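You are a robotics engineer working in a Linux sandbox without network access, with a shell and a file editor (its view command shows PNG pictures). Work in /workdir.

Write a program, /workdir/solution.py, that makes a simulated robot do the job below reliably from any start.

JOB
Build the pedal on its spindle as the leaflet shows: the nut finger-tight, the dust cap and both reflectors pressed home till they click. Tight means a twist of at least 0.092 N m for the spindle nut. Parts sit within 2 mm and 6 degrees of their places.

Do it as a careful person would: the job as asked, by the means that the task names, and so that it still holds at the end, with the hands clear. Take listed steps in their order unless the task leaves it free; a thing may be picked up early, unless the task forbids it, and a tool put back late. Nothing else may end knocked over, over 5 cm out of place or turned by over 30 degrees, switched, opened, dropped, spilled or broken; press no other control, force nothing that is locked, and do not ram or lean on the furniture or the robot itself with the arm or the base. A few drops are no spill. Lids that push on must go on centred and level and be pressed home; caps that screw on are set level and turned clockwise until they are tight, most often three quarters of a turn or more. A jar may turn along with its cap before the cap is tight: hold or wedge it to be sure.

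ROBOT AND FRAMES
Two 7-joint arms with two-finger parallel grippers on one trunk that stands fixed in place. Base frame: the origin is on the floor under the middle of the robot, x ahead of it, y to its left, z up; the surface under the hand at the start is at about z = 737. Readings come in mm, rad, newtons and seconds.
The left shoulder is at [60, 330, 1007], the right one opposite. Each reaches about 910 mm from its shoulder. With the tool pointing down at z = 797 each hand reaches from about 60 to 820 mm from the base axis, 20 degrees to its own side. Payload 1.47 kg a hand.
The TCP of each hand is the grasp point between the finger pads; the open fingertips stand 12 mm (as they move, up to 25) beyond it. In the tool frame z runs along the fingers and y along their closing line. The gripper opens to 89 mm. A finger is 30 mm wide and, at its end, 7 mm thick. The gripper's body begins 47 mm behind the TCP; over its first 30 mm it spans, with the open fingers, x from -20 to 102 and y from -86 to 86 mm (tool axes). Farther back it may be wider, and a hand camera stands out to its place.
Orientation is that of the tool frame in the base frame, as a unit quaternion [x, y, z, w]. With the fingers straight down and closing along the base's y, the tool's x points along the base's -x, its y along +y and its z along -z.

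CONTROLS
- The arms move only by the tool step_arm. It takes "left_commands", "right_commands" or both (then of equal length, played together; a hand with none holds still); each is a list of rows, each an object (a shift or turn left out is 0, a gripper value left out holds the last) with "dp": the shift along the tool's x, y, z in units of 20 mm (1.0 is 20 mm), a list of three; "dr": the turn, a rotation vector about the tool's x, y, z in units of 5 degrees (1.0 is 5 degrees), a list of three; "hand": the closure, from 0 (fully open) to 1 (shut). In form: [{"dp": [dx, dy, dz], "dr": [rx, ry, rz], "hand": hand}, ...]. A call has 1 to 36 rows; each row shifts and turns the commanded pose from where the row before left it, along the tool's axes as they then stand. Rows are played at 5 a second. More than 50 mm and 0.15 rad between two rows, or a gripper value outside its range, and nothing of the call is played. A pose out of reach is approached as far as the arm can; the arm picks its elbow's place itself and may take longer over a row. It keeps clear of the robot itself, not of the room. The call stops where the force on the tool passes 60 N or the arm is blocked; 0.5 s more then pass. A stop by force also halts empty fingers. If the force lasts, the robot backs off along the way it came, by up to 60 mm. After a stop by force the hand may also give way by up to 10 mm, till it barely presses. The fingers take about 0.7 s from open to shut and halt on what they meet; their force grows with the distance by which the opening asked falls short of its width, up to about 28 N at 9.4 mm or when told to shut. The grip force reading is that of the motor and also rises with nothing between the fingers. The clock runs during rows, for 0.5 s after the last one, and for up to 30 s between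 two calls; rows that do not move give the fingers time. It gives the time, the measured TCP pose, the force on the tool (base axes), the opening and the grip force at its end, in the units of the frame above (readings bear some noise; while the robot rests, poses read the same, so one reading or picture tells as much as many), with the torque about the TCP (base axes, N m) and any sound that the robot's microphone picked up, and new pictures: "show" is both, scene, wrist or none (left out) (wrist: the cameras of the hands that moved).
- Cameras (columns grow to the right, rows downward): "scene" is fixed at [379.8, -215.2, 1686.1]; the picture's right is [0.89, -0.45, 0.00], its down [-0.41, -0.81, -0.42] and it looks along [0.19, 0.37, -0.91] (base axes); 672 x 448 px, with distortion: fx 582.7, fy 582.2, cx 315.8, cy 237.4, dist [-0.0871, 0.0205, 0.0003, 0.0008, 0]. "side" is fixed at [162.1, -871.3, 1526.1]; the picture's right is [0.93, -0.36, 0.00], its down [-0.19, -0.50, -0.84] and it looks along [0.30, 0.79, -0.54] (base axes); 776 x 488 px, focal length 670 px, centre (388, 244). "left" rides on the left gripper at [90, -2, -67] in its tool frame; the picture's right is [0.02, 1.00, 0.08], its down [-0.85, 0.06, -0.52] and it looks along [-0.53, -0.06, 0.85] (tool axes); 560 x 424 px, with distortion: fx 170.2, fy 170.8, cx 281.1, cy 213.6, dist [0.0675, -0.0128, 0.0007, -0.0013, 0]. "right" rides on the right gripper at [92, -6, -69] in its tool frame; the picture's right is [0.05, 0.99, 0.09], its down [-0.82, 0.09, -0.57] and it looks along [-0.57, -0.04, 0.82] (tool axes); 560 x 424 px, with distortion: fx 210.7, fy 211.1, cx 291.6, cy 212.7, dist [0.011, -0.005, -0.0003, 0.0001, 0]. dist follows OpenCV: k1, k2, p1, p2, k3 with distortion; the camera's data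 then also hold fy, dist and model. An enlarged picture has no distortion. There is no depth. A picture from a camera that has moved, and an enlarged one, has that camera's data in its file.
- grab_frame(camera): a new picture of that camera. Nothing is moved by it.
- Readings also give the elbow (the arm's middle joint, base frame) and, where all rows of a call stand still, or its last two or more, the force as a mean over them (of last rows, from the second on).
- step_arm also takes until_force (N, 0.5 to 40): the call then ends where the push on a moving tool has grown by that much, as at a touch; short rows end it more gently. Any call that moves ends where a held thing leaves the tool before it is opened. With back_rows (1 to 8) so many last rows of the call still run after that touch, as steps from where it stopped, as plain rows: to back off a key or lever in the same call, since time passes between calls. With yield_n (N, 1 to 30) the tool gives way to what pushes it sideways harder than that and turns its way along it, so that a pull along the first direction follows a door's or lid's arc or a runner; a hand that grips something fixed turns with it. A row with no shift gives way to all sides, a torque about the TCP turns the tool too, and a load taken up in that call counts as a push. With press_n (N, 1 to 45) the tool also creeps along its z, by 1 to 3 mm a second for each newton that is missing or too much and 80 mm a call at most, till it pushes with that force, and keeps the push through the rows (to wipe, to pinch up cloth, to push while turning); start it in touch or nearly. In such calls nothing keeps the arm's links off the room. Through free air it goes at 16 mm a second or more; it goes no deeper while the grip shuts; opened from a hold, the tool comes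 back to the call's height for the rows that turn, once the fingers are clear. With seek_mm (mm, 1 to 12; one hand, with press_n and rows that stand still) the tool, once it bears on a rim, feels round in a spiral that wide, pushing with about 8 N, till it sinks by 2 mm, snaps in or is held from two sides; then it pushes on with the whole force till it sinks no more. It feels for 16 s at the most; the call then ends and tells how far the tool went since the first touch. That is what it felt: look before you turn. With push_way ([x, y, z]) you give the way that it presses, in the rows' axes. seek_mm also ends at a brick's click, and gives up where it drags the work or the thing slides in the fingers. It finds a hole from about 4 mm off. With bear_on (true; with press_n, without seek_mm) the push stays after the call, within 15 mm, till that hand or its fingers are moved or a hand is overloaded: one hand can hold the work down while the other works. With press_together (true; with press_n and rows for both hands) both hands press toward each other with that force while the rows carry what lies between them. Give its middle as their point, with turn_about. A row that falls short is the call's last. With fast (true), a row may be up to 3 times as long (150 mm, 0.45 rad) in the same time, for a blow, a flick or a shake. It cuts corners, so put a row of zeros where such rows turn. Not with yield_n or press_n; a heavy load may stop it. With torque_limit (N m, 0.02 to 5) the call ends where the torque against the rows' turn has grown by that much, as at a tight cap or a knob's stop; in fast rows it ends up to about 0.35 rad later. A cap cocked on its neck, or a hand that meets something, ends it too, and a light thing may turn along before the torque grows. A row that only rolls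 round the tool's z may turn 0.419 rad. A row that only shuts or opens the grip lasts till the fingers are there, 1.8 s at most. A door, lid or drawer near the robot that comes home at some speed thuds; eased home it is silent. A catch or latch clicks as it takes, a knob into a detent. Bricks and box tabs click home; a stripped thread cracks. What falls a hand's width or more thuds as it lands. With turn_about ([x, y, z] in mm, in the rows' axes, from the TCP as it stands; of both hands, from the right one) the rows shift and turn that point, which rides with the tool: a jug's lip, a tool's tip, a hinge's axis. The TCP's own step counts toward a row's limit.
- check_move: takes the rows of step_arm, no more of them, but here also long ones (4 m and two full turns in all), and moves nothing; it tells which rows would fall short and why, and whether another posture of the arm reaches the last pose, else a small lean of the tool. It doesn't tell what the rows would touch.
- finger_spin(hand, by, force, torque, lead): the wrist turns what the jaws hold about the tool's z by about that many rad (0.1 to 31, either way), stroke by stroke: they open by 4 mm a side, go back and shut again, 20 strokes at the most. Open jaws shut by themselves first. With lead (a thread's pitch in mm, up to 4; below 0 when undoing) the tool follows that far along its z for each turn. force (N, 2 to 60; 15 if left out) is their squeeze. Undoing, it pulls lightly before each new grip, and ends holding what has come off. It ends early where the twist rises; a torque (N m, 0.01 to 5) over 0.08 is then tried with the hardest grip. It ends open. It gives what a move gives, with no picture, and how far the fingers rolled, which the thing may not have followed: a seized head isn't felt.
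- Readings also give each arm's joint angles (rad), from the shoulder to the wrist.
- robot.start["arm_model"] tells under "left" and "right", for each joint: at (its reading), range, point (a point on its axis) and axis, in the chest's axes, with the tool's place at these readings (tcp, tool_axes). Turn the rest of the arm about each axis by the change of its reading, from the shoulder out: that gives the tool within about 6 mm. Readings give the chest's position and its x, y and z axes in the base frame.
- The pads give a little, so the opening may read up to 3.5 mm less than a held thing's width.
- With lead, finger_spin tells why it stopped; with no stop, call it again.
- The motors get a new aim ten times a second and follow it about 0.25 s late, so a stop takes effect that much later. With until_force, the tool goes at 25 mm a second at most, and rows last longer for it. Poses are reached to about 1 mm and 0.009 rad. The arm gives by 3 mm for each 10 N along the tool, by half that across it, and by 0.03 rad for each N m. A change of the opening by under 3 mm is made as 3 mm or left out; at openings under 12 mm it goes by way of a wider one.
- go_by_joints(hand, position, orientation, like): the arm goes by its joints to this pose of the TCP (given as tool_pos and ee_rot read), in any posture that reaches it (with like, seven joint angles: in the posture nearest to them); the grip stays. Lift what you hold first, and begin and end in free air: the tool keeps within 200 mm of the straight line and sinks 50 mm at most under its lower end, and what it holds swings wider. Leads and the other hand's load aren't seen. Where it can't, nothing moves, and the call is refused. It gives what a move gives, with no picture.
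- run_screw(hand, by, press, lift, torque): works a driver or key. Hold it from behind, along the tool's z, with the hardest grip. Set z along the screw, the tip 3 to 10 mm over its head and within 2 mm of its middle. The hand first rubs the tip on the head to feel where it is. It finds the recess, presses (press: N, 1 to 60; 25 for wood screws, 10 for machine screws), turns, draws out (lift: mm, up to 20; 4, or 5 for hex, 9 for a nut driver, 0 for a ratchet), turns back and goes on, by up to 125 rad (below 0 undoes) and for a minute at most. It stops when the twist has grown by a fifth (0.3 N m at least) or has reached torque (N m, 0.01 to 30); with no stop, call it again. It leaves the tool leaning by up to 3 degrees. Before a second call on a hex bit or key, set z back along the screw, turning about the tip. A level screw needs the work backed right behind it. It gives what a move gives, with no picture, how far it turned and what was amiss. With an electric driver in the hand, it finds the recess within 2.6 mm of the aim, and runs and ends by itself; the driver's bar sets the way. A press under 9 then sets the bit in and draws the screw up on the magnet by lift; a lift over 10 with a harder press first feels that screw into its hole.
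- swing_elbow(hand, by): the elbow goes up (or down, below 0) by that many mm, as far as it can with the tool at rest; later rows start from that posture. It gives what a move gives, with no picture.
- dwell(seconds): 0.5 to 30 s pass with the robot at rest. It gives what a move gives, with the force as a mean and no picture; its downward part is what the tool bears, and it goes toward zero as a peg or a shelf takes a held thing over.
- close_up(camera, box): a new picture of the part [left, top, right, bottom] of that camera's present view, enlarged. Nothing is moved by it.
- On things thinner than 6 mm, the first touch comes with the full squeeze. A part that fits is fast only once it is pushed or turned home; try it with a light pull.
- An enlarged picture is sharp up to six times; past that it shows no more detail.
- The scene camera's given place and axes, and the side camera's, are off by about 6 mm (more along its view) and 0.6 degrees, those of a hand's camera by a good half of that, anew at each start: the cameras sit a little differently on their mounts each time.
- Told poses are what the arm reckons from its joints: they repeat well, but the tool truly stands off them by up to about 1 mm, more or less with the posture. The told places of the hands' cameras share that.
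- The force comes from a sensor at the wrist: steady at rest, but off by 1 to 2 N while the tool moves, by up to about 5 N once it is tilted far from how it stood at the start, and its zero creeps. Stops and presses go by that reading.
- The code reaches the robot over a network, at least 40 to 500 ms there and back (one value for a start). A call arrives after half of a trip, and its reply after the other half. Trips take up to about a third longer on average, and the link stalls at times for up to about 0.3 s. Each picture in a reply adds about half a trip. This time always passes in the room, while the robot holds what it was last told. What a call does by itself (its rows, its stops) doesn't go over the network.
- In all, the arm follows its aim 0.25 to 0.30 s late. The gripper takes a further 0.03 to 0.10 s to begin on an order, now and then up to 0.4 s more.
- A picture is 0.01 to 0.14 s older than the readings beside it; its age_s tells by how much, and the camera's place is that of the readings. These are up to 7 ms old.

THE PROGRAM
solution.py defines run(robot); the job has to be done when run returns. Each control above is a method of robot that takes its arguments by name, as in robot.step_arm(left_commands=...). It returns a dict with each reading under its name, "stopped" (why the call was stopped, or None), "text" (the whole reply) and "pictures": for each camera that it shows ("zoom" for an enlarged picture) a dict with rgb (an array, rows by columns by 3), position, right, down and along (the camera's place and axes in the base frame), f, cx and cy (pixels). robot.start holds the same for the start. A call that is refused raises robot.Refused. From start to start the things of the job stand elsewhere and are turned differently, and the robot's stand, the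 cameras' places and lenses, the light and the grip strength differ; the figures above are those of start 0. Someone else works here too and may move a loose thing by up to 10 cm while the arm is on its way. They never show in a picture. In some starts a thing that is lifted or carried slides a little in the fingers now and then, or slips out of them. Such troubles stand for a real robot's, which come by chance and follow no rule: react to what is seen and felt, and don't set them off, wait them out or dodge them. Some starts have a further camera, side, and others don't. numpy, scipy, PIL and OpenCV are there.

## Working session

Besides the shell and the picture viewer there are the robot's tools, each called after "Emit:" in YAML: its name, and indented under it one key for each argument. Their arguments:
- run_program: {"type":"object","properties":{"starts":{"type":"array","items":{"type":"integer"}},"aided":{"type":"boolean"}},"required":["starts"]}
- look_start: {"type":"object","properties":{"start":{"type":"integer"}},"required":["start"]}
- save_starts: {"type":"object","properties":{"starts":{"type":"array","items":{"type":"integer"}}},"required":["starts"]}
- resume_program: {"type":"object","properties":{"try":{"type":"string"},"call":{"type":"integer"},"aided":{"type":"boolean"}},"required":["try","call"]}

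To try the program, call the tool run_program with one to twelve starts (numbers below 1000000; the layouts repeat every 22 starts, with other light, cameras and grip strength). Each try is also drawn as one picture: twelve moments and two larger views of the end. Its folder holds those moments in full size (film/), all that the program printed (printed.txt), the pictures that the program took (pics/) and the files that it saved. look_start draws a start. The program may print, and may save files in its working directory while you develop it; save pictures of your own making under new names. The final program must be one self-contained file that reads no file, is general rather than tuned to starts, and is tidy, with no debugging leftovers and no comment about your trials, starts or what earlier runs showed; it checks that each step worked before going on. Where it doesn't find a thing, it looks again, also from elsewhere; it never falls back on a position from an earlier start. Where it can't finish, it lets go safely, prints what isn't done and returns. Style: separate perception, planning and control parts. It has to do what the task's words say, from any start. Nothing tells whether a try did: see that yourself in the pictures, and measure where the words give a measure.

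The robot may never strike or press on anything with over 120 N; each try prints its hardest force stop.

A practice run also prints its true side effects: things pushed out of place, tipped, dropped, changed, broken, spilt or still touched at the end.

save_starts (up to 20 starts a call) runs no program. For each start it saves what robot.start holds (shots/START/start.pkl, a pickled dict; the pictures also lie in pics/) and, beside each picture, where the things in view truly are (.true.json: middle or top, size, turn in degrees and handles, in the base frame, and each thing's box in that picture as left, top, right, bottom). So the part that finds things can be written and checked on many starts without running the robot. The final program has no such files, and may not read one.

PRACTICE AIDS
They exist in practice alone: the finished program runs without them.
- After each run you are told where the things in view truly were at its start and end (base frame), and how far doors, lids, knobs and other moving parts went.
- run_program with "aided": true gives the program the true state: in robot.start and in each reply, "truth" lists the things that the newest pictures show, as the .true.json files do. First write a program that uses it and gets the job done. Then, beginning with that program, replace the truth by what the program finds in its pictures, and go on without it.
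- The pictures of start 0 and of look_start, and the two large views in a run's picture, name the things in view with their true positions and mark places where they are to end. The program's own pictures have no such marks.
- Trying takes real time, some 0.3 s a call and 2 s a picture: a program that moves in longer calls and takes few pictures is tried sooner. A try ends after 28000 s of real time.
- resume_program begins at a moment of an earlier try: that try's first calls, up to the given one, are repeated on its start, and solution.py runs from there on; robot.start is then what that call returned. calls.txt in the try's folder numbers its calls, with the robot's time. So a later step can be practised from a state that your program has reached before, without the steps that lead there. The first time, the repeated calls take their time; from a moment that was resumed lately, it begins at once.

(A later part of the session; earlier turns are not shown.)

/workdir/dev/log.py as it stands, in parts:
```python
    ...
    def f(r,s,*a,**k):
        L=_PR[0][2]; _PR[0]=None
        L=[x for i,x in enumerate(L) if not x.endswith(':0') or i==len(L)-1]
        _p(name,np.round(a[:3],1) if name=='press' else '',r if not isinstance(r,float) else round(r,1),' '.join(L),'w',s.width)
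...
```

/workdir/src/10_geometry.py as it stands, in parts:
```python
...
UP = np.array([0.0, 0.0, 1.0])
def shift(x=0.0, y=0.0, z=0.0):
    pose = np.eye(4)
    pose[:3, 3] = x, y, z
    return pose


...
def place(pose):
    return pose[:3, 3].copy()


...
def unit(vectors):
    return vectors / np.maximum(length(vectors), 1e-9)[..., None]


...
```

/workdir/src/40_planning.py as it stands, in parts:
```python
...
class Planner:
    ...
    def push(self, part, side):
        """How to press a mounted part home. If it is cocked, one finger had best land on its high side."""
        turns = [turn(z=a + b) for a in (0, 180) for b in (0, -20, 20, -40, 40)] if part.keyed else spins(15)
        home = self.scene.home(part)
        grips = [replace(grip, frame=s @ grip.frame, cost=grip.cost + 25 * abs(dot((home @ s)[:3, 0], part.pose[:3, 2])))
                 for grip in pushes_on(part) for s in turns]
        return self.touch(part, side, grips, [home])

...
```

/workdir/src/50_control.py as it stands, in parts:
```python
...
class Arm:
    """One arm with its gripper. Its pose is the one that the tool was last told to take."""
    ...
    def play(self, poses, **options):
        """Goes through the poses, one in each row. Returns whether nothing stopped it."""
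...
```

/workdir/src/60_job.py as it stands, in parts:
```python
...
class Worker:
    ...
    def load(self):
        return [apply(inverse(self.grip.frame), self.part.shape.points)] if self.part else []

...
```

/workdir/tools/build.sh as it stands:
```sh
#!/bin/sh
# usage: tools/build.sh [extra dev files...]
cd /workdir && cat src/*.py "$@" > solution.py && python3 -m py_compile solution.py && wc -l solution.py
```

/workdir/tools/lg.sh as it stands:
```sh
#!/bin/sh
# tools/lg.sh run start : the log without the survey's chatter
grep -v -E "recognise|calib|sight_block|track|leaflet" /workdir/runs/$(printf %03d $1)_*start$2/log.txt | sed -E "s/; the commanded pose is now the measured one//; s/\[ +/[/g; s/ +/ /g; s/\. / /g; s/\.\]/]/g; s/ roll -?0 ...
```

```bash
cd /workdir && tools/lg.sh 25 45 | grep -v -E "cannot play" | uniq -w 14 | sed -n 27,62p | cut -c1-330; echo; tools/lg.sh 25 52 | sed -n 25,36p | cut -c1-300
```

```text
193 transfer red bearing left cost 7.9 w 24 pick [635 182 787] face -156 lean -23 end [657 38 821] face -114 lean -23 h 0.0 foot [-5.87 -0 24.92]
201 not reached [1.3 0.3 1.1] [0.02 -0.13 -0.23]
177 transfer red bearing left cost 8.0 w 24 pick [621 176 786] face 159 lean -0 end [651 25 876] face 156 lean -0 h 55.4 foot [0 0 20.35]
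177 SETBACK no grip was settled on
177 transfer red bearing left cost 8.9 w 24 pick [636 175 787] face 174 lean -23 end [657 38 821] face -114 lean -23 h 0.0 foot [-5.87 -0 24.92]
177 SETBACK no grip was settled on
177 transfer red bearing left cost 10.1 w 24 pick [620 176 790] face 174 lean 23 end [651 26 880] face 111 lean 22 h 55.4 foot [-8.13 -0 23.12]
236 not reached [0.46 -0.42 -1.41] [-0.35 0.1 0.1 ]
239 loose red bearing True [620.25 176.64 766.25] [620.25 176.64 763.3 ] yaw -5.7 table 743.7 v33:0.91 v34:0.89 =0.90 t1.4 [([620.0, 177.0, 766.0], 74.0, 0)]
239 SETBACK no grip was settled on
239 transfer red bearing right cost 10.0 w 24 pick [622 177 788] face -156 lean 15 end [652 26 878] face -159 lean 15 h 55.4 foot [-7.76 -0 23.25]
245 loose red bearing True [620.23 176.68 766.39] [620.23 176.68 763.44] yaw -5.8 table 743.8 v35:0.89 v36:0.90 =0.87 t1.4 [([620.0, 177.0, 766.0], 74.0, 0)]
245 transfer red bearing right cost 10.0 w 24 pick [622 177 788] face -156 lean 15 end [652 26 878] face -159 lean 15 h 55.4 foot [-7.76 -0 23.25]
257 work_free True -10.7:0 w 23.6
257 transfer red bearing right cost 6.8 w 24 end [652 26 878] face -159 lean 15 h 55.4 foot [-7.76 -0 23.25]
262 fixture True [651.32 24.63 757.36] yaw -9.1 v37:0.70 v38:0.80 =0.75 t0.1
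262 held d(tool) [1.65 -0.12 -0.99] rot [0.03 0.27 0.01] v39:0.83
264 held d(tool) [0.07 -0.01 -0.06] rot [0.04 0.12 0.01] v40:0.81
271 press [9 4 1.8] 9.3 9.1:0 w 23.6
278 press [26.6 7 4 ] 26.4 26.2:0 w 23.6
281 touch red bearing right cost 5.4 w 0 end [644 19 835] face -144 lean 52 h None foot [-22.23 -0 28.75]
288 fixture True [651.05 24.7 757.52] yaw -9.2 v41:0.77 v42:0.73 =0.71 t0.2
288 mounted red bearing True [-0.02 0.12 8.8 ] yaw -1.4 tilt 7.8 high 53 v41:0.95 v42:0.97 =0.95 t7.8 [([651.0, 25.0, 812.0], 68.0, 8)]
314 press [19.3 38 3.5] 14.9 3.6:1 5.0:3 6.1:6(-1,-1) 6.2:11(-2,-2) 6.4:15(-3,-2) 6.8:18(-3,-2) 13.9:12(1,1) 14.0:17(-2,-2) 14.2:21(-3,-2) 14.2:24(-3,-2) 14.4:28(-4,-2) 14.6:32(-5,-4) 14.7:36(-4,-3) 14.8:38(-3,-2) 14.9:39(-3,-2) 13.8:4(2,1) w 13.3
317 touch red bearing left cost 5.6 w 0 end [644 31 835] face 141 lean 52 h None foot [-22.23 -0 28.75]
330 fixture True [649.8 24.11 755.88] yaw -9.0 v43:0.70 v44:0.66 =0.74 t0.4
330 mounted red bearing True [-0.28 -0.22 -0.49] yaw -0.1 tilt 0.6 high 7 v43:0.93 v44:0.92 =0.91 t0.6 [([651.0, 25.0, 802.0], 68.0, 0)]
330 transfer body left cost 1.2 w 31 pick [522 179 836] face 164 lean 5 end [648 25 885] face 156 lean 5 h 0.0 foot [-6.31 -0 89.2 ]
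346 loose body True [524.05 181.82 784.56] [524.05 181.82 744.13] yaw 13.8 table 744.1 v45:0.71 v46:0.82 =0.71 t0.2 v45:0.37 v46:0.42 =0.35 t179.8 [([524.0, 180.0, 784.0], 14.0, 0)]
346 transfer body left cost 1.2 w 31 pick [523 182 834] face 164 lean 5 end [649 28 885] face 156 lean 5 h 0.0 foot [-6.31 -0 89.2 ]
359 work_free True -4.0:-3 -7.6:-3(0,-1) -10.5:-3(0,-1) w 31.6
359 transfer body left cost 0.4 w 31 end [649 28 885] face 156 lean 5 h 0.0 foot [-6.31 -0 89.2 ]
364 reply left ['left hand out of reach, approached as far as the arm can: row 2 (row 2: joint 6 at its end (1 is at the shoulder); short by 27.0 mm and 0.017 rad)'] [580 128 977] face 159 lean 5 w 31.6 F [-0.1 0.1 -0.6]
364 not reached [-58.27 51.35 -29.39] [0.58 0.3 -3.49]
364 reply left ['left hand out of reach, approached as far as the arm can: row 1 (row 1: joint 6 at its end (1 is at the shoulder); short by 26.0 mm and 0.017 rad)'] [582 128 979] face 160 lean 6 w 31.6 F [-0.5 0.2 -0.7]
364 not reached [-56.77 51.25 -27.19] [0.45 0.8 -3.61]

186 mounted seal True [-0.1 0.28 10.71] yaw -0.2 tilt 10.3 high 173 v28:0.83 v29:0.74 =0.72 t10.3 [([620.0, -90.0, 798.0], -93.0, 11)]
209 press [21.7 38 3.5] 16.0 2.9:2 3.9:8(-2,-1) 5.6:10(-2,0) 5.8:14(-5,-1) 6.1:20(-5,-2) 6.6:23(-4,-2) 6.8:27(-6,-2) 7.2:30(-5,-2) 10.5:28 13.2:32(-4,-1) 15.8:33(-3,-1) 15.9:37(-4,-1) 16.0:40(-4,-2) 15.0:3(2,2) w 13.9
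212 touch seal right cost 6.3 w 0 end [618 -99 819] face -101 lean 52 h None foot [-20.77 0 27.63]
217 not reached [-1.17 -1.1 -0 ] [0.25 -0.42 0.24]
220 fixture True [620.13 -89.85 746.66] yaw 4.4 v30:0.80 v31:0.77 =0.76 t0.3
220 mounted seal True [0.08 0.25 0.43] yaw 0.1 tilt 1.7 high 66 v30:0.79 v31:0.80 =0.78 t1.7 [([620.0, -90.0, 788.0], -94.0, 0)]
220 transfer red bearing None
220 SETBACK no hand can get at it
220 transfer red bearing None
220 SETBACK no hand can get at it
220 transfer red bearing None
220 SETBACK no hand can get at it
```

```bash
cd /workdir && tools/lg.sh 25 63 | grep -v -E "cannot play|not reached" | uniq -w 14 | head -78 | cut -c1-330
```

```text
28 size_block [638.71 15.91 750.7 ] yaw 84.4 0.9162 [([638.0, 17.0, 811.0], -96.0, 0)]
32 transfer seal left cost 8.0 w 22 pick [561 -107 780] face 160 lean 38 end [627 24 808] face 144 lean 37 h 0.0 foot [-1.14 0 25.19]
54 loose seal True [574.24 -112.52 758.64] [574.24 -112.52 756.76] yaw 4.9 table 738.4 v18:0.94 v19:0.90 =0.88 t3.4 [([574.0, -113.0, 758.0], -88.0, 0)]
54 transfer seal left cost 7.9 w 22 pick [566 -111 782] face 170 lean 38 end [631 20 811] face 144 lean 37 h 0.0 foot [-8.14 0 25.19]
65 work_free True -11.2:0 w 22.1
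65 transfer seal left cost 3.7 w 22 end [631 20 811] face 144 lean 37 h 0.0 foot [-8.14 0 25.19]
72 fixture True [637.88 16.41 751.06] yaw -5.5 v20:0.81 v21:0.79 =0.77 t0.1
72 held d(tool) [-0.11 0.06 -1.28] rot [0.03 -4.21 0.03] v22:0.89
74 held d(tool) [-0.13 -0.02 0.03] rot [0.05 -1.69 0.05] v23:0.84
81 press [9 4 1.8] 9.6 9.5:0 w 22.1
96 press [79.6 7 4 ] 50.6 45.8:4(-2,1) 46.7:6(-3,2) 47.8:6 49.5:6 50.6:7(-1,1) 50.6:0(1,0) w 22.1
99 touch seal left cost 5.4 w 0 end [630 22 820] face 144 lean 52 h None foot [-20.53 0 27.43]
104 fixture True [637.72 16.48 750.63] yaw -5.4 v24:0.77 v25:0.75 =0.74 t0.1
104 mounted seal True [1.19 -0.35 28.17] yaw -0.4 tilt 8.3 high -30 v24:0.82 v25:0.84 =0.78 t8.3 [([639.0, 16.0, 817.0], -113.0, 6)]
133 press [38.7 38 3.5] 34.4 4.4:4(-1,1) 5.6:8(-2,1) 7.9:8(-1,1) 10.8:8(-1,1) 12.7:10(-2,1) 18.2:8(1,-1) 19.7:11(-2,1) 22.3:10 22.6:16(-4,1) 23.1:20(-4,2) 23.5:24(-6,3) 33.5:14(0,-1) 33.7:19(-3,2) 33.8:23(-3,2) 33.9:27(-5,3) 34.0:31(-3,2) 34.1:35(-5,3) 34.3:38(-5,3) 34.4:39(-1,1) 32.9:3(1,-2) w 12.2
136 touch seal right cost 5.9 w 0 end [632 9 820] face -125 lean 52 h None foot [-20.53 0 27.43]
159 fixture True [637.33 15.4 750.56] yaw -5.4 v26:0.77 v27:0.76 =0.71 t0.3
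159 mounted seal True [0.31 0.48 -0.27] yaw -0.7 tilt 4.6 high 30 v26:0.80 v27:0.79 =0.78 t4.6 [([638.0, 17.0, 788.0], -117.0, 0)]
181 press [9.6 38 3.5] 5.6 4.1:1 4.4:6(-2,-1) 4.6:10(-3,-2) 5.0:14(-5,-3) 5.2:18(-3,-2) 5.3:22(-5,-2) 5.4:26(-4,-3) 5.5:29(-4,-3) 5.4:34(-5,-4) 5.6:37(-5,-3) 5.6:39(-4,-3) 4.4:3(1,0) w 12.2
184 touch seal left cost 5.8 w 0 end [633 24 820] face 115 lean 52 h None foot [-20.53 0 27.43]
202 fixture True [637.91 16.95 751.14] yaw -5.6 v28:0.75 v29:0.76 =0.73 t0.0
202 mounted seal True [0.12 0.04 -0.28] yaw -0.5 tilt 1.2 high -32 v28:0.72 v29:0.75 =0.72 t1.2 [([638.0, 17.0, 788.0], -117.0, 0)]
202 transfer red bearing left cost 7.2 w 22 pick [599 156 778] face 145 lean -0 end [638 17 863] face 144 lean -0 h 51.6 foot [0 -0 20.15]
216 loose red bearing True [599.78 154.82 759.7 ] [599.78 154.82 756.96] yaw 5.0 table 738.6 v30:0.88 v31:0.92 =0.88 t1.3 [([600.0, 155.0, 759.0], 73.0, 0)]
216 transfer red bearing left cost 7.3 w 22 pick [600 155 777] face 140 lean -0 end [639 16 861] face 144 lean -0 h 51.6 foot [0 -0 20.15]
226 work_free True -4.6:-1 -8.2:-1 w 22.1
226 transfer red bearing left cost 6.5 w 22 end [639 16 861] face 144 lean -0 h 51.6 foot [0 -0 20.15]
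232 fixture True [638.21 16.28 750.53] yaw -5.6 v32:0.80 v33:0.78 =0.74 t0.3
232 held d(tool) [1.67 0.08 -0.66] rot [-0.14 0.24 0.01] v34:0.82
235 held d(tool) [0.04 0 -0.02] rot [-0 0.04 0.01] v35:0.83
242 press [9 4 1.8] 9.8 10.8:0 w 22.1
248 press [24 7 4] 24.5 24.3:1(-1,-2) w 22.1
251 touch red bearing left cost 5.3 w 0 end [631 22 825] face 144 lean 52 h None foot [-21.91 -0 28.49]
258 fixture True [637.85 16.81 751.2 ] yaw -5.6 v36:0.71 v37:0.73 =0.72 t0.0
258 mounted red bearing True [0.32 -0.7 8.33] yaw -1.7 tilt 6.4 high -143 v36:0.92 v37:0.89 =0.87 t6.4 [([638.0, 17.0, 802.0], 69.0, 6)]
280 press [18.5 38 3.5] 7.1 2.6:2 3.8:5(-1,0) 4.0:10(-1,1) 4.3:15(-4,2) 4.7:18(-4,1) 6.0:21(-3,2) 6.2:27(-6,3) 6.5:30(-4,2) 6.7:34(-4,2) 7.1:39(-6,2) 8.0:0 w 12.2
283 touch red bearing left cost 6.2 w 0 end [634 25 826] face 114 lean 52 h None foot [-21.91 0 28.49]
290 fixture True [637.77 16.74 751.25] yaw -5.6 v38:0.77 v39:0.77 =0.75 t0.0
290 mounted red bearing True [0.06 0.09 -0.57] yaw -1.3 tilt 0.5 high -99 v38:0.89 v39:0.93 =0.88 t0.5 [([638.0, 17.0, 793.0], 68.0, 0)]
290 transfer body right cost 1.0 w 29 pick [637 -125 838] face -170 lean 5 end [636 16 873] face -156 lean 5 h 0.0 foot [-5.89 0 84.45]
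311 loose body True [640.45 -127.06 789.33] [640.45 -127.06 751.63] yaw 159.7 table 740.6 v40:0.82 v41:0.80 =0.76 t0.6 v40:0.66 v41:0.62 =0.58 t179.7 [([640.0, -128.0, 787.0], 160.0, 0)]
311 transfer body right cost 1.0 w 29 pick [639 -127 836] face -170 lean 5 end [639 14 873] face -156 lean 5 h 0.0 foot [-5.89 0 84.45]
323 work_free True -3.8:-2 -6.8:-3 -10.1:-2 w 29.6
323 transfer body right cost 0.3 w 29 end [639 14 873] face -156 lean 5 h 0.0 foot [-5.89 0 84.45]
328 fixture True [638.4 16.95 750.4 ] yaw -5.5 v42:0.81 v43:0.74 =0.73 t0.2
328 held None v44:0.27 v44:0.28
331 held d(tool) [-3.43 -1.4 1.29] rot [0.84 -0 -0.89] v45:0.34 v45:0.34
338 press [9 4 1.8] 8.9 8.6:0 w 29.6
359 press [79.4 7 4 ] 77.9 55.6:1 77.9:2(-1,0) 77.9:6(-2,-1) 77.9:8(-2,0) 78.0:1(1,0) w 29.6
362 touch body right cost 1.4 w 0 end [646 20 893] face -155 lean 10 h None foot [-26.31 -0 102.04]
367 fixture True [638.44 17.2 752.69] yaw -5.5 body [0.13 0.29 -0.06] yaw -177.8 v46:0.68 v47:0.77 =0.65 t0.3 v46:0.49 v47:0.50 =0.49 t0.2
367 touch body right cost 1.2 w 29 end [639 17 874] face -139 lean -0 h None foot [0 0 84.23]
375 fixture True [638.77 16.76 750.46] yaw -5.5 body [-0.29 0.56 1.8 ] yaw -170.2 v48:0.67 v49:0.78 =0.62 t0.3 v48:0.34 v49:0.40 =0.30 t1.3 v48:0.73 v49:0.74 =0.70 t0.4
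395 fixture True [638.58 17.72 752.17] yaw -5.5 body [0.06 0.61 0.21] yaw -90.1 v50:0.78 v51:0.71 =0.80 t0.1 v50:0.32 v51:0.33 =0.32 t0.3 v50:0.73 v51:0.76 =0.70 t0.3
395 transfer green bearing left cost 2.1 w 20 pick [672 150 780] face 170 lean -0 end [644 14 894] face 145 lean -0 h 12.2 foot [-7 -0 23.61]
413 loose green bearing True [666.03 148.63 760.7 ] [666.03 148.63 757.5 ] yaw 15.1 table 739.2 v52:0.91 v53:0.86 =0.86 t0.6 [([666.0, 149.0, 760.0], -96.0, 0)]
413 transfer green bearing left cost 1.3 w 20 pick [666 149 778] face 165 lean -0 end [639 15 889] face 145 lean -0 h 12.2 foot [0 -0 20.61]
425 work_free True -10.9:0(0,-1) w 20.1
425 transfer green bearing left cost 0.0 w 20 end [639 15 889] face 145 lean -0 h 12.2 foot [0 -0 20.61]
432 fixture True [638.49 16.06 751.2 ] yaw -5.5 body [0.36 0.09 0.42] yaw -90.2 v54:0.85 v55:0.79 =0.62 t0.5 v54:0.79 v55:0.56 =0.71 t0.1
432 held d(tool) [0.03 0.08 -0.29] rot [-0.24 0.28 0.01] v56:0.81
435 held d(tool) [0.01 0 -0.01] rot [-0.03 -0 0 ] v57:0.76
441 press [7.2 4 1.8] 3.3 3.3:1 3.3:3(-1,1) 3.3:6 3.3:0 w 20.1
444 held d(tool) [0.49 0.04 0.03] rot [-0 0.37 0 ] v58:0.74
448 press [7.2 4 1.8] 2.9 2.9:2(0,-1) 2.9:4(-1,0) 2.9:1(0,-1) w 20.1
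451 held d(tool) [0.09 0.01 0.06] rot [-0.03 0.19 0 ] v59:0.76
456 press [7.2 4 1.8] 2.4 2.2:2 2.4:5(-1,1) 2.6:2(-2,1) w 20.1
459 held d(tool) [-0.52 -0.04 0.02] rot [0.03 -0.43 0.01] v60:0.77
465 press [7.2 4 1.8] 3.4 3.3:1 3.3:3(-2,0) 3.4:5(-3,1) 3.4:1 w 20.1
470 held d(tool) [0.61 0.05 0.05] rot [0.03 0.58 0 ] v61:0.74
474 press [7.2 4 1.8] 2.5 1.6:3(-1,1) 2.5:4(-2,1) 2.9:0(-1,1) w 20.1
477 held d(tool) [-0.41 -0.04 0.03] rot [0.01 -0.32 0 ] v62:0.75
482 press [7.2 4 1.8] 3.3 2.6:2(1,-1) 3.3:4(-1,0) 3.3:1(0,-1) w 20.1
483 SETBACK the green bearing did not go on
483 transfer green bearing left cost 0.8 w 20 end [638 16 889] face -125 lean -1 h 12.2 foot [0.29 0.1 19.53]
491 fixture True [637.81 17.09 750.91] yaw -5.6 body [0.17 0.42 0.38] yaw -90.1 v63:0.90 v64:0.59 =0.79 t0.1 v63:0.77 v64:0.73 =0.73 t0.2
491 held d(tool) [-0.22 -0.02 0.73] rot [-0 -0.01 0 ] v65:0.80
494 held d(tool) [0.01 0 -0.01] rot [0.03 -0.02 0 ] v66:0.76
```

```bash
cd /workdir && tools/lg.sh 25 63 | awk '$1>494' | grep -E "press|fixture|transfer|mounted|SETBACK|touch|loose" | sed -E 's/ v[0-9]+:.*//; s/press \[7.2 4 1.8\] ([0-9.]+) .*/p \1/; s/ foot.*//' | awk '{ if ($2=="p") printf "%s ", $3; else print }' | uniq -w 12 | cut -c1-250 | head -64; python3 dev/view.py 4 400 25/63:44,45,54,55,57,58,63,64
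```

```text
3.5 2.8 2.6 2.8 2.2 2.4 544 SETBACK the green bearing did not go on
544 transfer green bearing left cost 0.1 w 20 end [638 17 890] face 174 lean -1 h 12.2
550 fixture True [636.76 16.42 750.97] yaw -5.5 body [0.33 0.15 0.6 ] yaw -90.2
3.1 2.7 3.2 3.4 2.1 3.2 605 SETBACK the green bearing did not go on
605 transfer green bearing left cost 2.1 w 20 end [636 16 889] face 10 lean -3 h 12.2
616 fixture True [634.39 18.3 751.18] yaw -5.5 body [0 0.24 0.41] yaw -89.9
3.1 2.7 3.4 1.1 2.9 3.8 669 SETBACK the green bearing did not go on
669 transfer green bearing left cost 0.2 w 20 end [635 17 889] face 114 lean -3 h 12.2
677 fixture True [634.76 17.6 751.35] yaw -5.4 body [-0.18 0.33 -0.43] yaw -90.1
3.8 2.8 3.4 2.4 1.6 3.9 733 SETBACK the green bearing did not go on
733 transfer green bearing left cost 0.3 w 20 end [636 18 889] face -155 lean -3 h 12.2
743 fixture True [633.76 19.6 751.22] yaw -5.9 body [0.1 0.3 0.13] yaw -89.9
3.7 3.0 2.7 3.0 2.2 1.7 795 SETBACK the green bearing did not go on
795 transfer green bearing left cost 0.5 w 20 end [634 19 890] face 84 lean -4 h 12.2
804 fixture True [629.59 16.83 750.38] yaw -6.0 body [2.6 3.32 0.65] yaw -89.8
1.0 2.8 2.5 3.1 2.6 2.8 853 SETBACK the green bearing did not go on
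853 transfer green bearing left cost 0.9 w 20 end [628 15 890] face 54 lean -2 h 12.2
857 fixture True [632.26 19.67 751.2 ] yaw -5.9 body [0.01 0.16 0.11] yaw -89.8
3.7 1.0 4.2 888 press [3 7 4] 0.0 0.0:4(-3,1) 0.0:7(-3,2) 0.2:0 w 20.1
4.8 901 press [2.3 7 4 ] 0.6 0.0:4(-3,1) 0.0:6(-2,1) 0.6:8(-3,2) 0.8:0(-1,0) w 20.1
904 touch green bearing left cost 0.9 w 0 end [632 20 891] face 144 lean -0 h None
914 fixture True [633.41 18.88 751.33] yaw -5.8 body [-0.15 0.36 0.07] yaw -90.1
914 mounted green bearing True [0.08 0.24 13.63] yaw 0.6 tilt 4.2 high 58
934 press [23.3 38 3.5] 10.9 4.2:3(-1,0) 4.3:8(-2,2) 5.0:11(-4,2) 5.0:15(-2,1) 6.8:17(-3,2) 8.3:20(-3,2) 10.7:20(0,1) 10.8:24(-2,2) 10.9:29(-4,1) 10.9:33(-4,2) 10.9:38(-5,3) 10.9:39(-1,1) 11.0:0 w 9.9
935 touch green bearing left cost 1.7 w 0 end [633 19 891] face 174 lean -0 h None
940 fixture True [634.13 19.13 751.19] yaw -5.8 body [-0.33 0.33 0.34] yaw -90.0
940 mounted green bearing True [-0.49 -0.12 6.44] yaw 0.4 tilt 0.8 high -59
960 press [15.6 38 3.5] 9.6 3.5:4(-1,0) 3.6:8(-2,1) 3.6:13(-4,2) 3.7:18(-4,1) 4.1:20(-3,1) 7.9:19(-1,0) 9.3:21(-1,0) 9.4:26(-4,1) 9.5:30(-4,2) 9.5:34(-2,1) 9.6:38(-2,1) 9.5:1(-1,0)['stopped in row 5 (left hand): the held thing left the tool'] w 9.9
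961 touch green bearing left cost 1.2 w 0 end [634 19 891] face -156 lean -0 h None
967 fixture True [633.92 19.56 752.03] yaw -5.8 body [-0.05 -0.43 -0.69] yaw -90.0
967 mounted green bearing True [-0.08 -0.66 -0.7 ] yaw -0.5 tilt 1.5 high -149
967 transfer nut right cost 4.1 w 12 pick [559 54 780] face -21 lean -5 end [641 15 893] face 144 lean -5 h 6.9
987 loose nut True [570.46 48.08 754.18] [570.46 48.08 750.03] yaw 40.5 table 739.0
987 transfer nut right cost 6.1 w 12 pick [556 53 777] face -20 lean -5 end [628 33 896] face -66 lean -5 h 6.9
998 transfer nut right cost 0.9 w 12 end [628 33 896] face -66 lean -5 h 6.9
1004 fixture True [632.93 20.82 749.82] yaw -5.9 body [-0.21 0.2 2.55] yaw -89.5
1012 press [5.8 4 1.8] 1.0 1.0:3(-1,-1) 1.0:6(-2,-1) 1.0:-2(3,1) w 11.9
1020 press [5.8 4 1.8] 1.5 1.4:1 1.5:3 1.5:5 1.4:1 w 11.9
1028 press [5.8 4 1.8] 2.8 2.8:1(-1,0) 2.8:4(-1,0) 2.8:1(-1,0) w 11.9
1036 press [5.8 4 1.8] 2.7 2.7:2 2.7:5(-1,0) 2.7:1 w 11.9
1044 press [5.8 4 1.8] 3.1 3.1:2 3.1:5(0,-1) 3.1:3 w 11.9
1053 press [5.8 4 1.8] 2.5 2.5:1 2.5:4(-1,0) 2.5:5(-1,0) 2.2:0 w 11.9
1054 SETBACK the nut did not go on
1054 transfer nut right cost 0.9 w 12 end [644 7 899] face 129 lean -3 h 6.9
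1063 fixture True [632.72 19.23 752.54] yaw -5.7 body [0.06 -0.08 -0.41] yaw -89.6
1073 press [5.8 4 1.8] 5.0 2.0:0(0,1) 5.0:1 5.0:3 5.0:6(-1,0) 5.0:1(0,1) w 11.9
1076 touch nut right cost 0.1 w 12 end [633 19 892] face -171 lean -0 h None
1083 fixture True [633.81 19.73 753.61] yaw -5.5 body [-0.61 -0.09 -1.12] yaw -89.6
1083 mounted nut True [-0.58 0.57 -8.93] yaw 16.8 tilt 2.3 high 78
1170 touch nut right cost 0.1 w 12 end [634 20 894] face -169 lean -0 h None
1178 fixture True [633.31 19.39 753.1 ] yaw -6.0 body [-0.3 0.01 -0.42] yaw -89.4
1178 mounted nut True [-0.58 0.22 -8.98] yaw 45.7 tilt 1.3 high 76
1529 touch nut right cost 0.0 w 12 end [633 19 893] face -140 lean -0 h None
1536 fixture True [633.72 18.35 752.38] yaw -6.4 body [0.27 0.01 0.14] yaw -89.6
1536 mounted nut True [0.07 -0.34 -8.6 ] yaw -1.5 tilt 1.3 high 93
1678 touch nut right cost 0.1 w 12 end [634 18 892] face -128 lean -0 h None
1689 fixture True [633.71 18.76 752.82] yaw -6.9 body [-0.09 -0.04 -0.46] yaw -89.4
1689 mounted nut True [3.59 0.78 -2.68] yaw 0.3 tilt 5.9 high -34
2044 touch nut right cost 0.1 w 12 end [634 19 893] face -127 lean -0 h None
2055 fixture True [633.09 17.62 753.11] yaw -7.7 body [0.55 0.2 -0.99] yaw -89.6
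2055 mounted nut False [3.59 0.78 -2.68] yaw 0.3 tilt 5.9 high -34
2055 SETBACK the nut did not stay on
2062 transfer nut None
2062 SETBACK no hand can get at it
```

View /tmp/a.png

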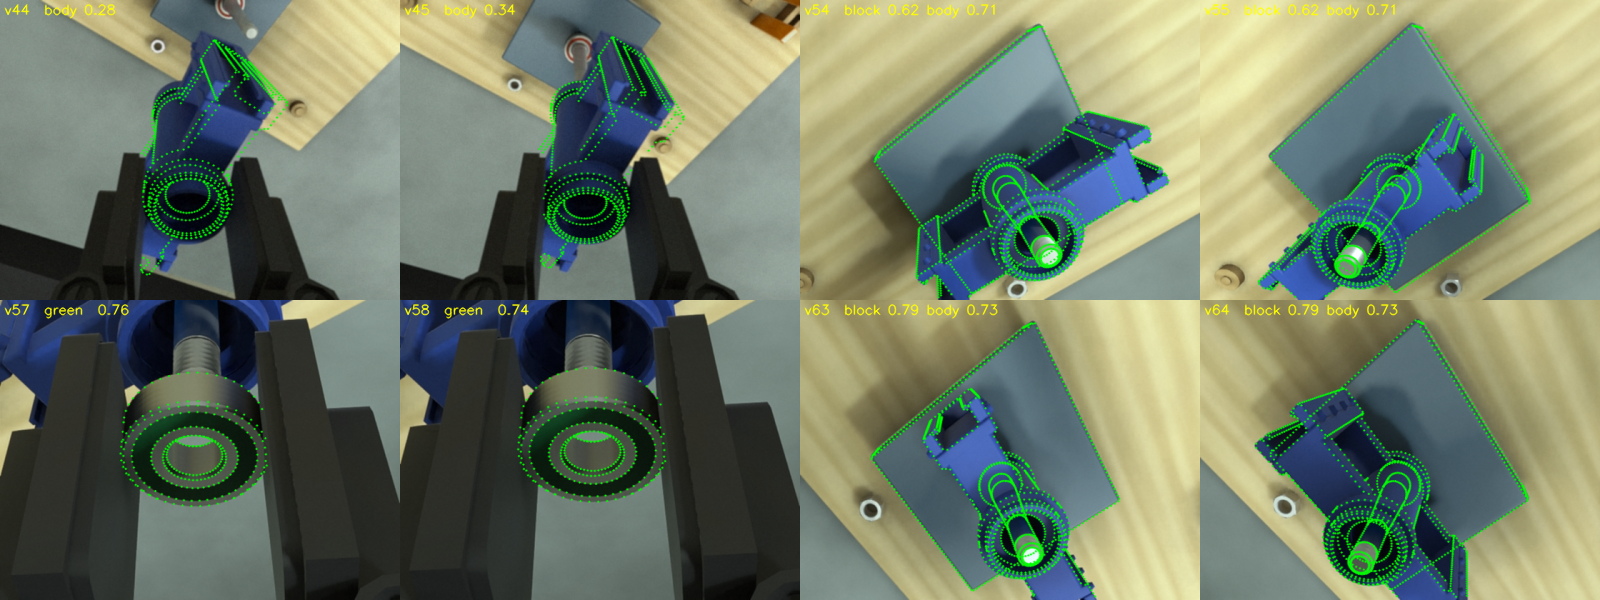

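```bash
cd /workdir && tools/lg.sh 25 63 | awk '$1>=1063 && $1<=1540' | grep -v -E "fixture|not reached" | cut -c1-330 | head -16; grep -n -E " 43[3-8]\.| 100[4-9]\." runs/025_start63/calls.txt; python3 - <<'EOF'
import pickle,numpy as np
np.set_printoptions(precision=2,suppress=True)
m=pickle.load(open('/workdir/shots/0/start.pkl','rb'))['arm_model']['left']
print(np.array(m['range']).T)
EOF
python3 dev/view.py 4 400 25/63:141,142,143,144,-143,-144,-145,-146
```

```text
1063 held d(tool) [0.39 -0.01 -0.57] rot [-0.01 -0.06 -0.1 ] v143:0.59
1067 held d(tool) [0.47 -0.02 -0.33] rot [-0.08 0.37 0 ] v144:0.56
1073 press [5.8 4 1.8] 5.0 2.0:0(0,1) 5.0:1 5.0:3 5.0:6(-1,0) 5.0:1(0,1) w 11.9
1075 reply right ['heard: thud'] [644 7 900] face 129 lean -4 w 20.4 F [0.9 1.2 -0.1]
1076 touch nut right cost 0.1 w 12 end [633 19 892] face -171 lean -0 h None foot [0 0 27.35]
1083 mounted nut True [-0.58 0.57 -8.93] yaw 16.8 tilt 2.3 high 78 v145:0.61 v146:0.45 =0.62 t2.3 [([813.0, -1.0, 742.0], -10.0, 0)]
1168 reply right ['fingers rolled: 10.978', 'strokes: 10'] [632 20 893] face 99 lean -0 roll 1 w 13.6 F [0.9 0.9 -0.1]
1170 touch nut right cost 0.1 w 12 end [634 20 894] face -169 lean -0 h None foot [0 0 27.35]
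1178 mounted nut True [-0.58 0.22 -8.98] yaw 45.7 tilt 1.3 high 76 v147:0.49 v148:0.57 =0.74 t1.3 [([813.0, -1.0, 742.0], -10.0, 0)]
1246 reply right ['fingers rolled: 10.001', 'strokes: 7'] [633 20 893] face 158 lean -0 w 13.6 F [1.1 1 0.1]
1321 reply right ['fingers rolled: 11.397', 'strokes: 9', 'stopped: it turns too hard, or the strokes slip, at about 0.09 N m'] [632 20 893] face -156 lean -0 w 13.6 F [1.1 0.9 0.3]
1384 reply right ['fingers rolled: 11.013', 'strokes: 8'] [633 18 893] face 113 lean -0 w 13.6 F [0.8 1.4 -0.1]
1454 reply right ['fingers rolled: 11.833', 'strokes: 8'] [632 19 893] face 154 lean -1 w 13.6 F [1.1 1.1 0.3]
1528 reply right ['fingers rolled: 12.531', 'strokes: 9'] [633 19 893] face 156 lean -1 roll 1 w 13.6 F [0.9 1.4 0.3]
1529 touch nut right cost 0.0 w 12 end [633 19 893] face -140 lean -0 h None foot [0 0 27.35]
1536 mounted nut True [0.07 -0.34 -8.6 ] yaw -1.5 tilt 1.3 high 93 v149:0.53 v150:0.55 =0.70 t1.3 [([813.0, -1.0, 742.0], -10.0, 0)]
324:324 435.0 s step_arm
325:325 435.1 s close_up
326:326 436.2 s step_arm
327:327 437.1 s step_arm
328:328 438.0 s step_arm
329:329 438.9 s step_arm
847:847 1004.0 s step_arm
848:848 1004.1 s close_up
849:849 1005.2 s close_up
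850:850 1007.3 s step_arm
851:851 1007.4 s close_up
852:852 1008.6 s step_arm
853:853 1009.5 s step_arm
[[-3.05 -2.02 -3.05 -0.05 -3.05 -1.66 -3.05]
 [ 3.05  2.06  3.05  3.16  3.05  3.11  3.05]]
```

View /tmp/a.png

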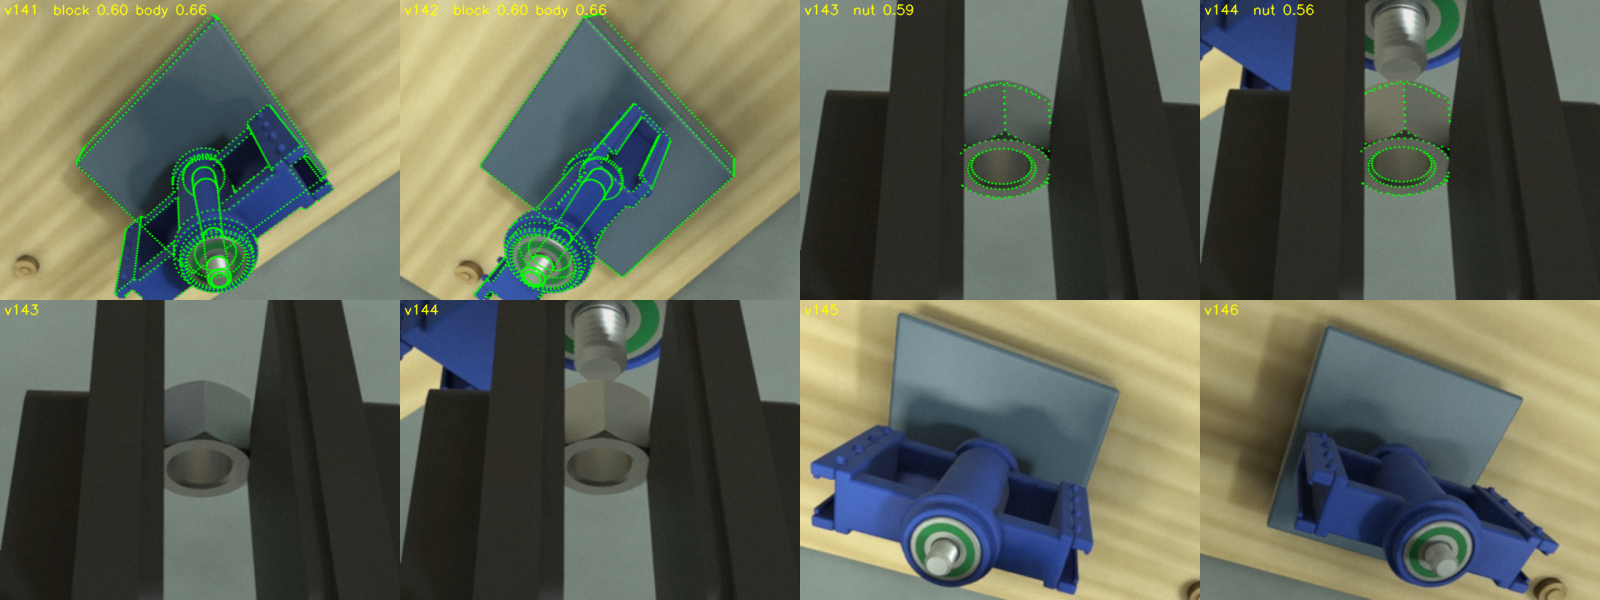

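```bash
cd /workdir
cat > dev/t_probe.py <<'EOF'

def run(robot):
    arm=Arm(robot,'left'); P0=shift(z=-4.5)@arm.pose
    ex=unit(P0[:3,0]*[1,1,0]); ey=np.cross(UP,ex)
    def probe(a,b,F=2.5):
        P=shift(*a*ex+b*ey)@P0
        arm.play([shift(z=3)@P,shift(z=3)@P,P]); z=arm.force
        arm.play([shift(z=-2)@P,shift(z=-4)@P]); d=4
        while (arm.force-z)[2]<F and d<12: d+=1.8; arm.play([shift(z=-d)@P])
        m=place(arm.measured)-place(P0); f=arm.force-z
        print(f"({a},{b}) at {m@ex:.2f},{m@ey:.2f} depth {-m[2]-2.5:.2f} F {f@ex:.1f},{f@ey:.1f},{f[2]:.1f}")
        arm.play([shift(z=1)@P])
    for a in (0,-.5,-1,-1.5,-2,-3,.5,1,1.5,2,3): probe(a,0)
    for b in (-.5,-1,-1.5,-2.5,.5,1,1.5,2.5,0): probe(0,b)
EOF
tools/build.sh dev/t_probe.py
```

```text
1891 solution.py
```

Emit:
resume_program:
  try: "025_start63"
  call: 324
  aided: true

```text
start 63: the program ran to its end; ended at 507 s after 67 calls; force stops 0; side effects: outer bearing is still touched; picture: runs/026_start63/film.png
truly, at the start (base frame, mm): pedal seal middle [574.0, -113.0, 758.0], turned -88.0 degrees; red sealed bearing middle [599.0, 155.0, 759.0], turned 73.0 degrees; pedal body middle [639.0, -127.0, 787.0], turned 160.0 degrees; green sealed bearing middle [665.0, 149.0, 760.0], turned -96.0 degrees; spindle nut middle [571.0, 47.0, 753.0], turned 160.0 degrees; dust cap middle [825.0, -181.0, 748.0], turned -125.0 degrees; pedal reflector middle [715.0, -111.0, 773.0], turned 77.0 degrees; pedal reflector middle [741.0, -114.0, 773.0], turned 93.0 degrees; spindle block middle [638.0, 17.0, 811.0], turned -96.0 degrees
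truly, at the end (base frame, mm): pedal seal middle [635.0, 19.0, 788.0], turned -116.0 degrees; red sealed bearing middle [635.0, 19.0, 793.0], turned 69.0 degrees; pedal body middle [635.0, 19.0, 825.0], turned -96.0 degrees; green sealed bearing middle [637.0, 17.0, 878.0], turned -116.0 degrees; spindle nut middle [571.0, 47.0, 753.0], turned 160.0 degrees; dust cap middle [825.0, -181.0, 748.0], turned -125.0 degrees; pedal reflector middle [716.0, -111.0, 773.0], turned 77.0 degrees; pedal reflector middle [742.0, -114.0, 773.0], turned 93.0 degrees; spindle block middle [635.0, 19.0, 811.0], turned -95.0 degrees; pedal board middle [666.0, 14.0, 750.0], turned -96.0 degrees; pedal leaflet middle [959.0, 27.0, 880.0], turned -88.0 degrees
(0,0) at 0.44,0.07 depth 0.70 F -0.5,-0.3,3.4
(-0.5,0) at -0.88,-0.14 depth 0.60 F -1.2,-0.5,3.3
(-1,0) at -1.07,-0.39 depth 0.80 F -1.1,-0.5,3.3
(-1.5,0) at -1.24,-0.15 depth 0.70 F -1.4,-0.8,4.1
(-2,0) at -2.47,-0.15 depth 0.80 F -4.0,-0.4,4.7
(-3,0) at -2.63,-0.27 depth 0.70 F 1.1,-1.3,2.9
(0.5,0) at 0.00,0.00 depth -0.80 F 0.3,0.5,3.2
(1,0) at 0.59,-0.32 depth -0.50 F -0.8,-0.2,3.0
(1.5,0) at 1.22,0.01 depth -0.40 F -0.5,-0.1,3.0
(2,0) at 2.12,-0.58 depth -0.50 F -0.7,-0.4,2.9
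(3,0) at 2.38,0.09 depth -0.50 F -0.6,0.4,3.1
(0,-0.5) at 0.01,-0.36 depth -0.40 F -0.8,0.2,2.9
(0,-1) at -0.12,-0.70 depth -0.30 F -0.2,-0.1,2.7
(0,-1.5) at -0.38,-1.37 depth -0.60 F 0.5,0.1,2.7
(0,-2.5) at 0.36,-2.93 depth -0.40 F 0.7,-0.1,2.8
(0,0.5) at -0.01,0.36 depth -0.40 F -1.3,-0.3,5.2
(0,1) at 0.09,0.92 depth -0.10 F 0.2,-0.2,2.8
(0,1.5) at -0.24,1.55 depth -0.20 F -0.3,0.0,2.6
(0,2.5) at -0.56,2.18 depth -0.20 F -0.8,-0.1,3.7
(0,0) at -0.03,0.22 depth 0.10 F -1.4,-0.3,5.1
```

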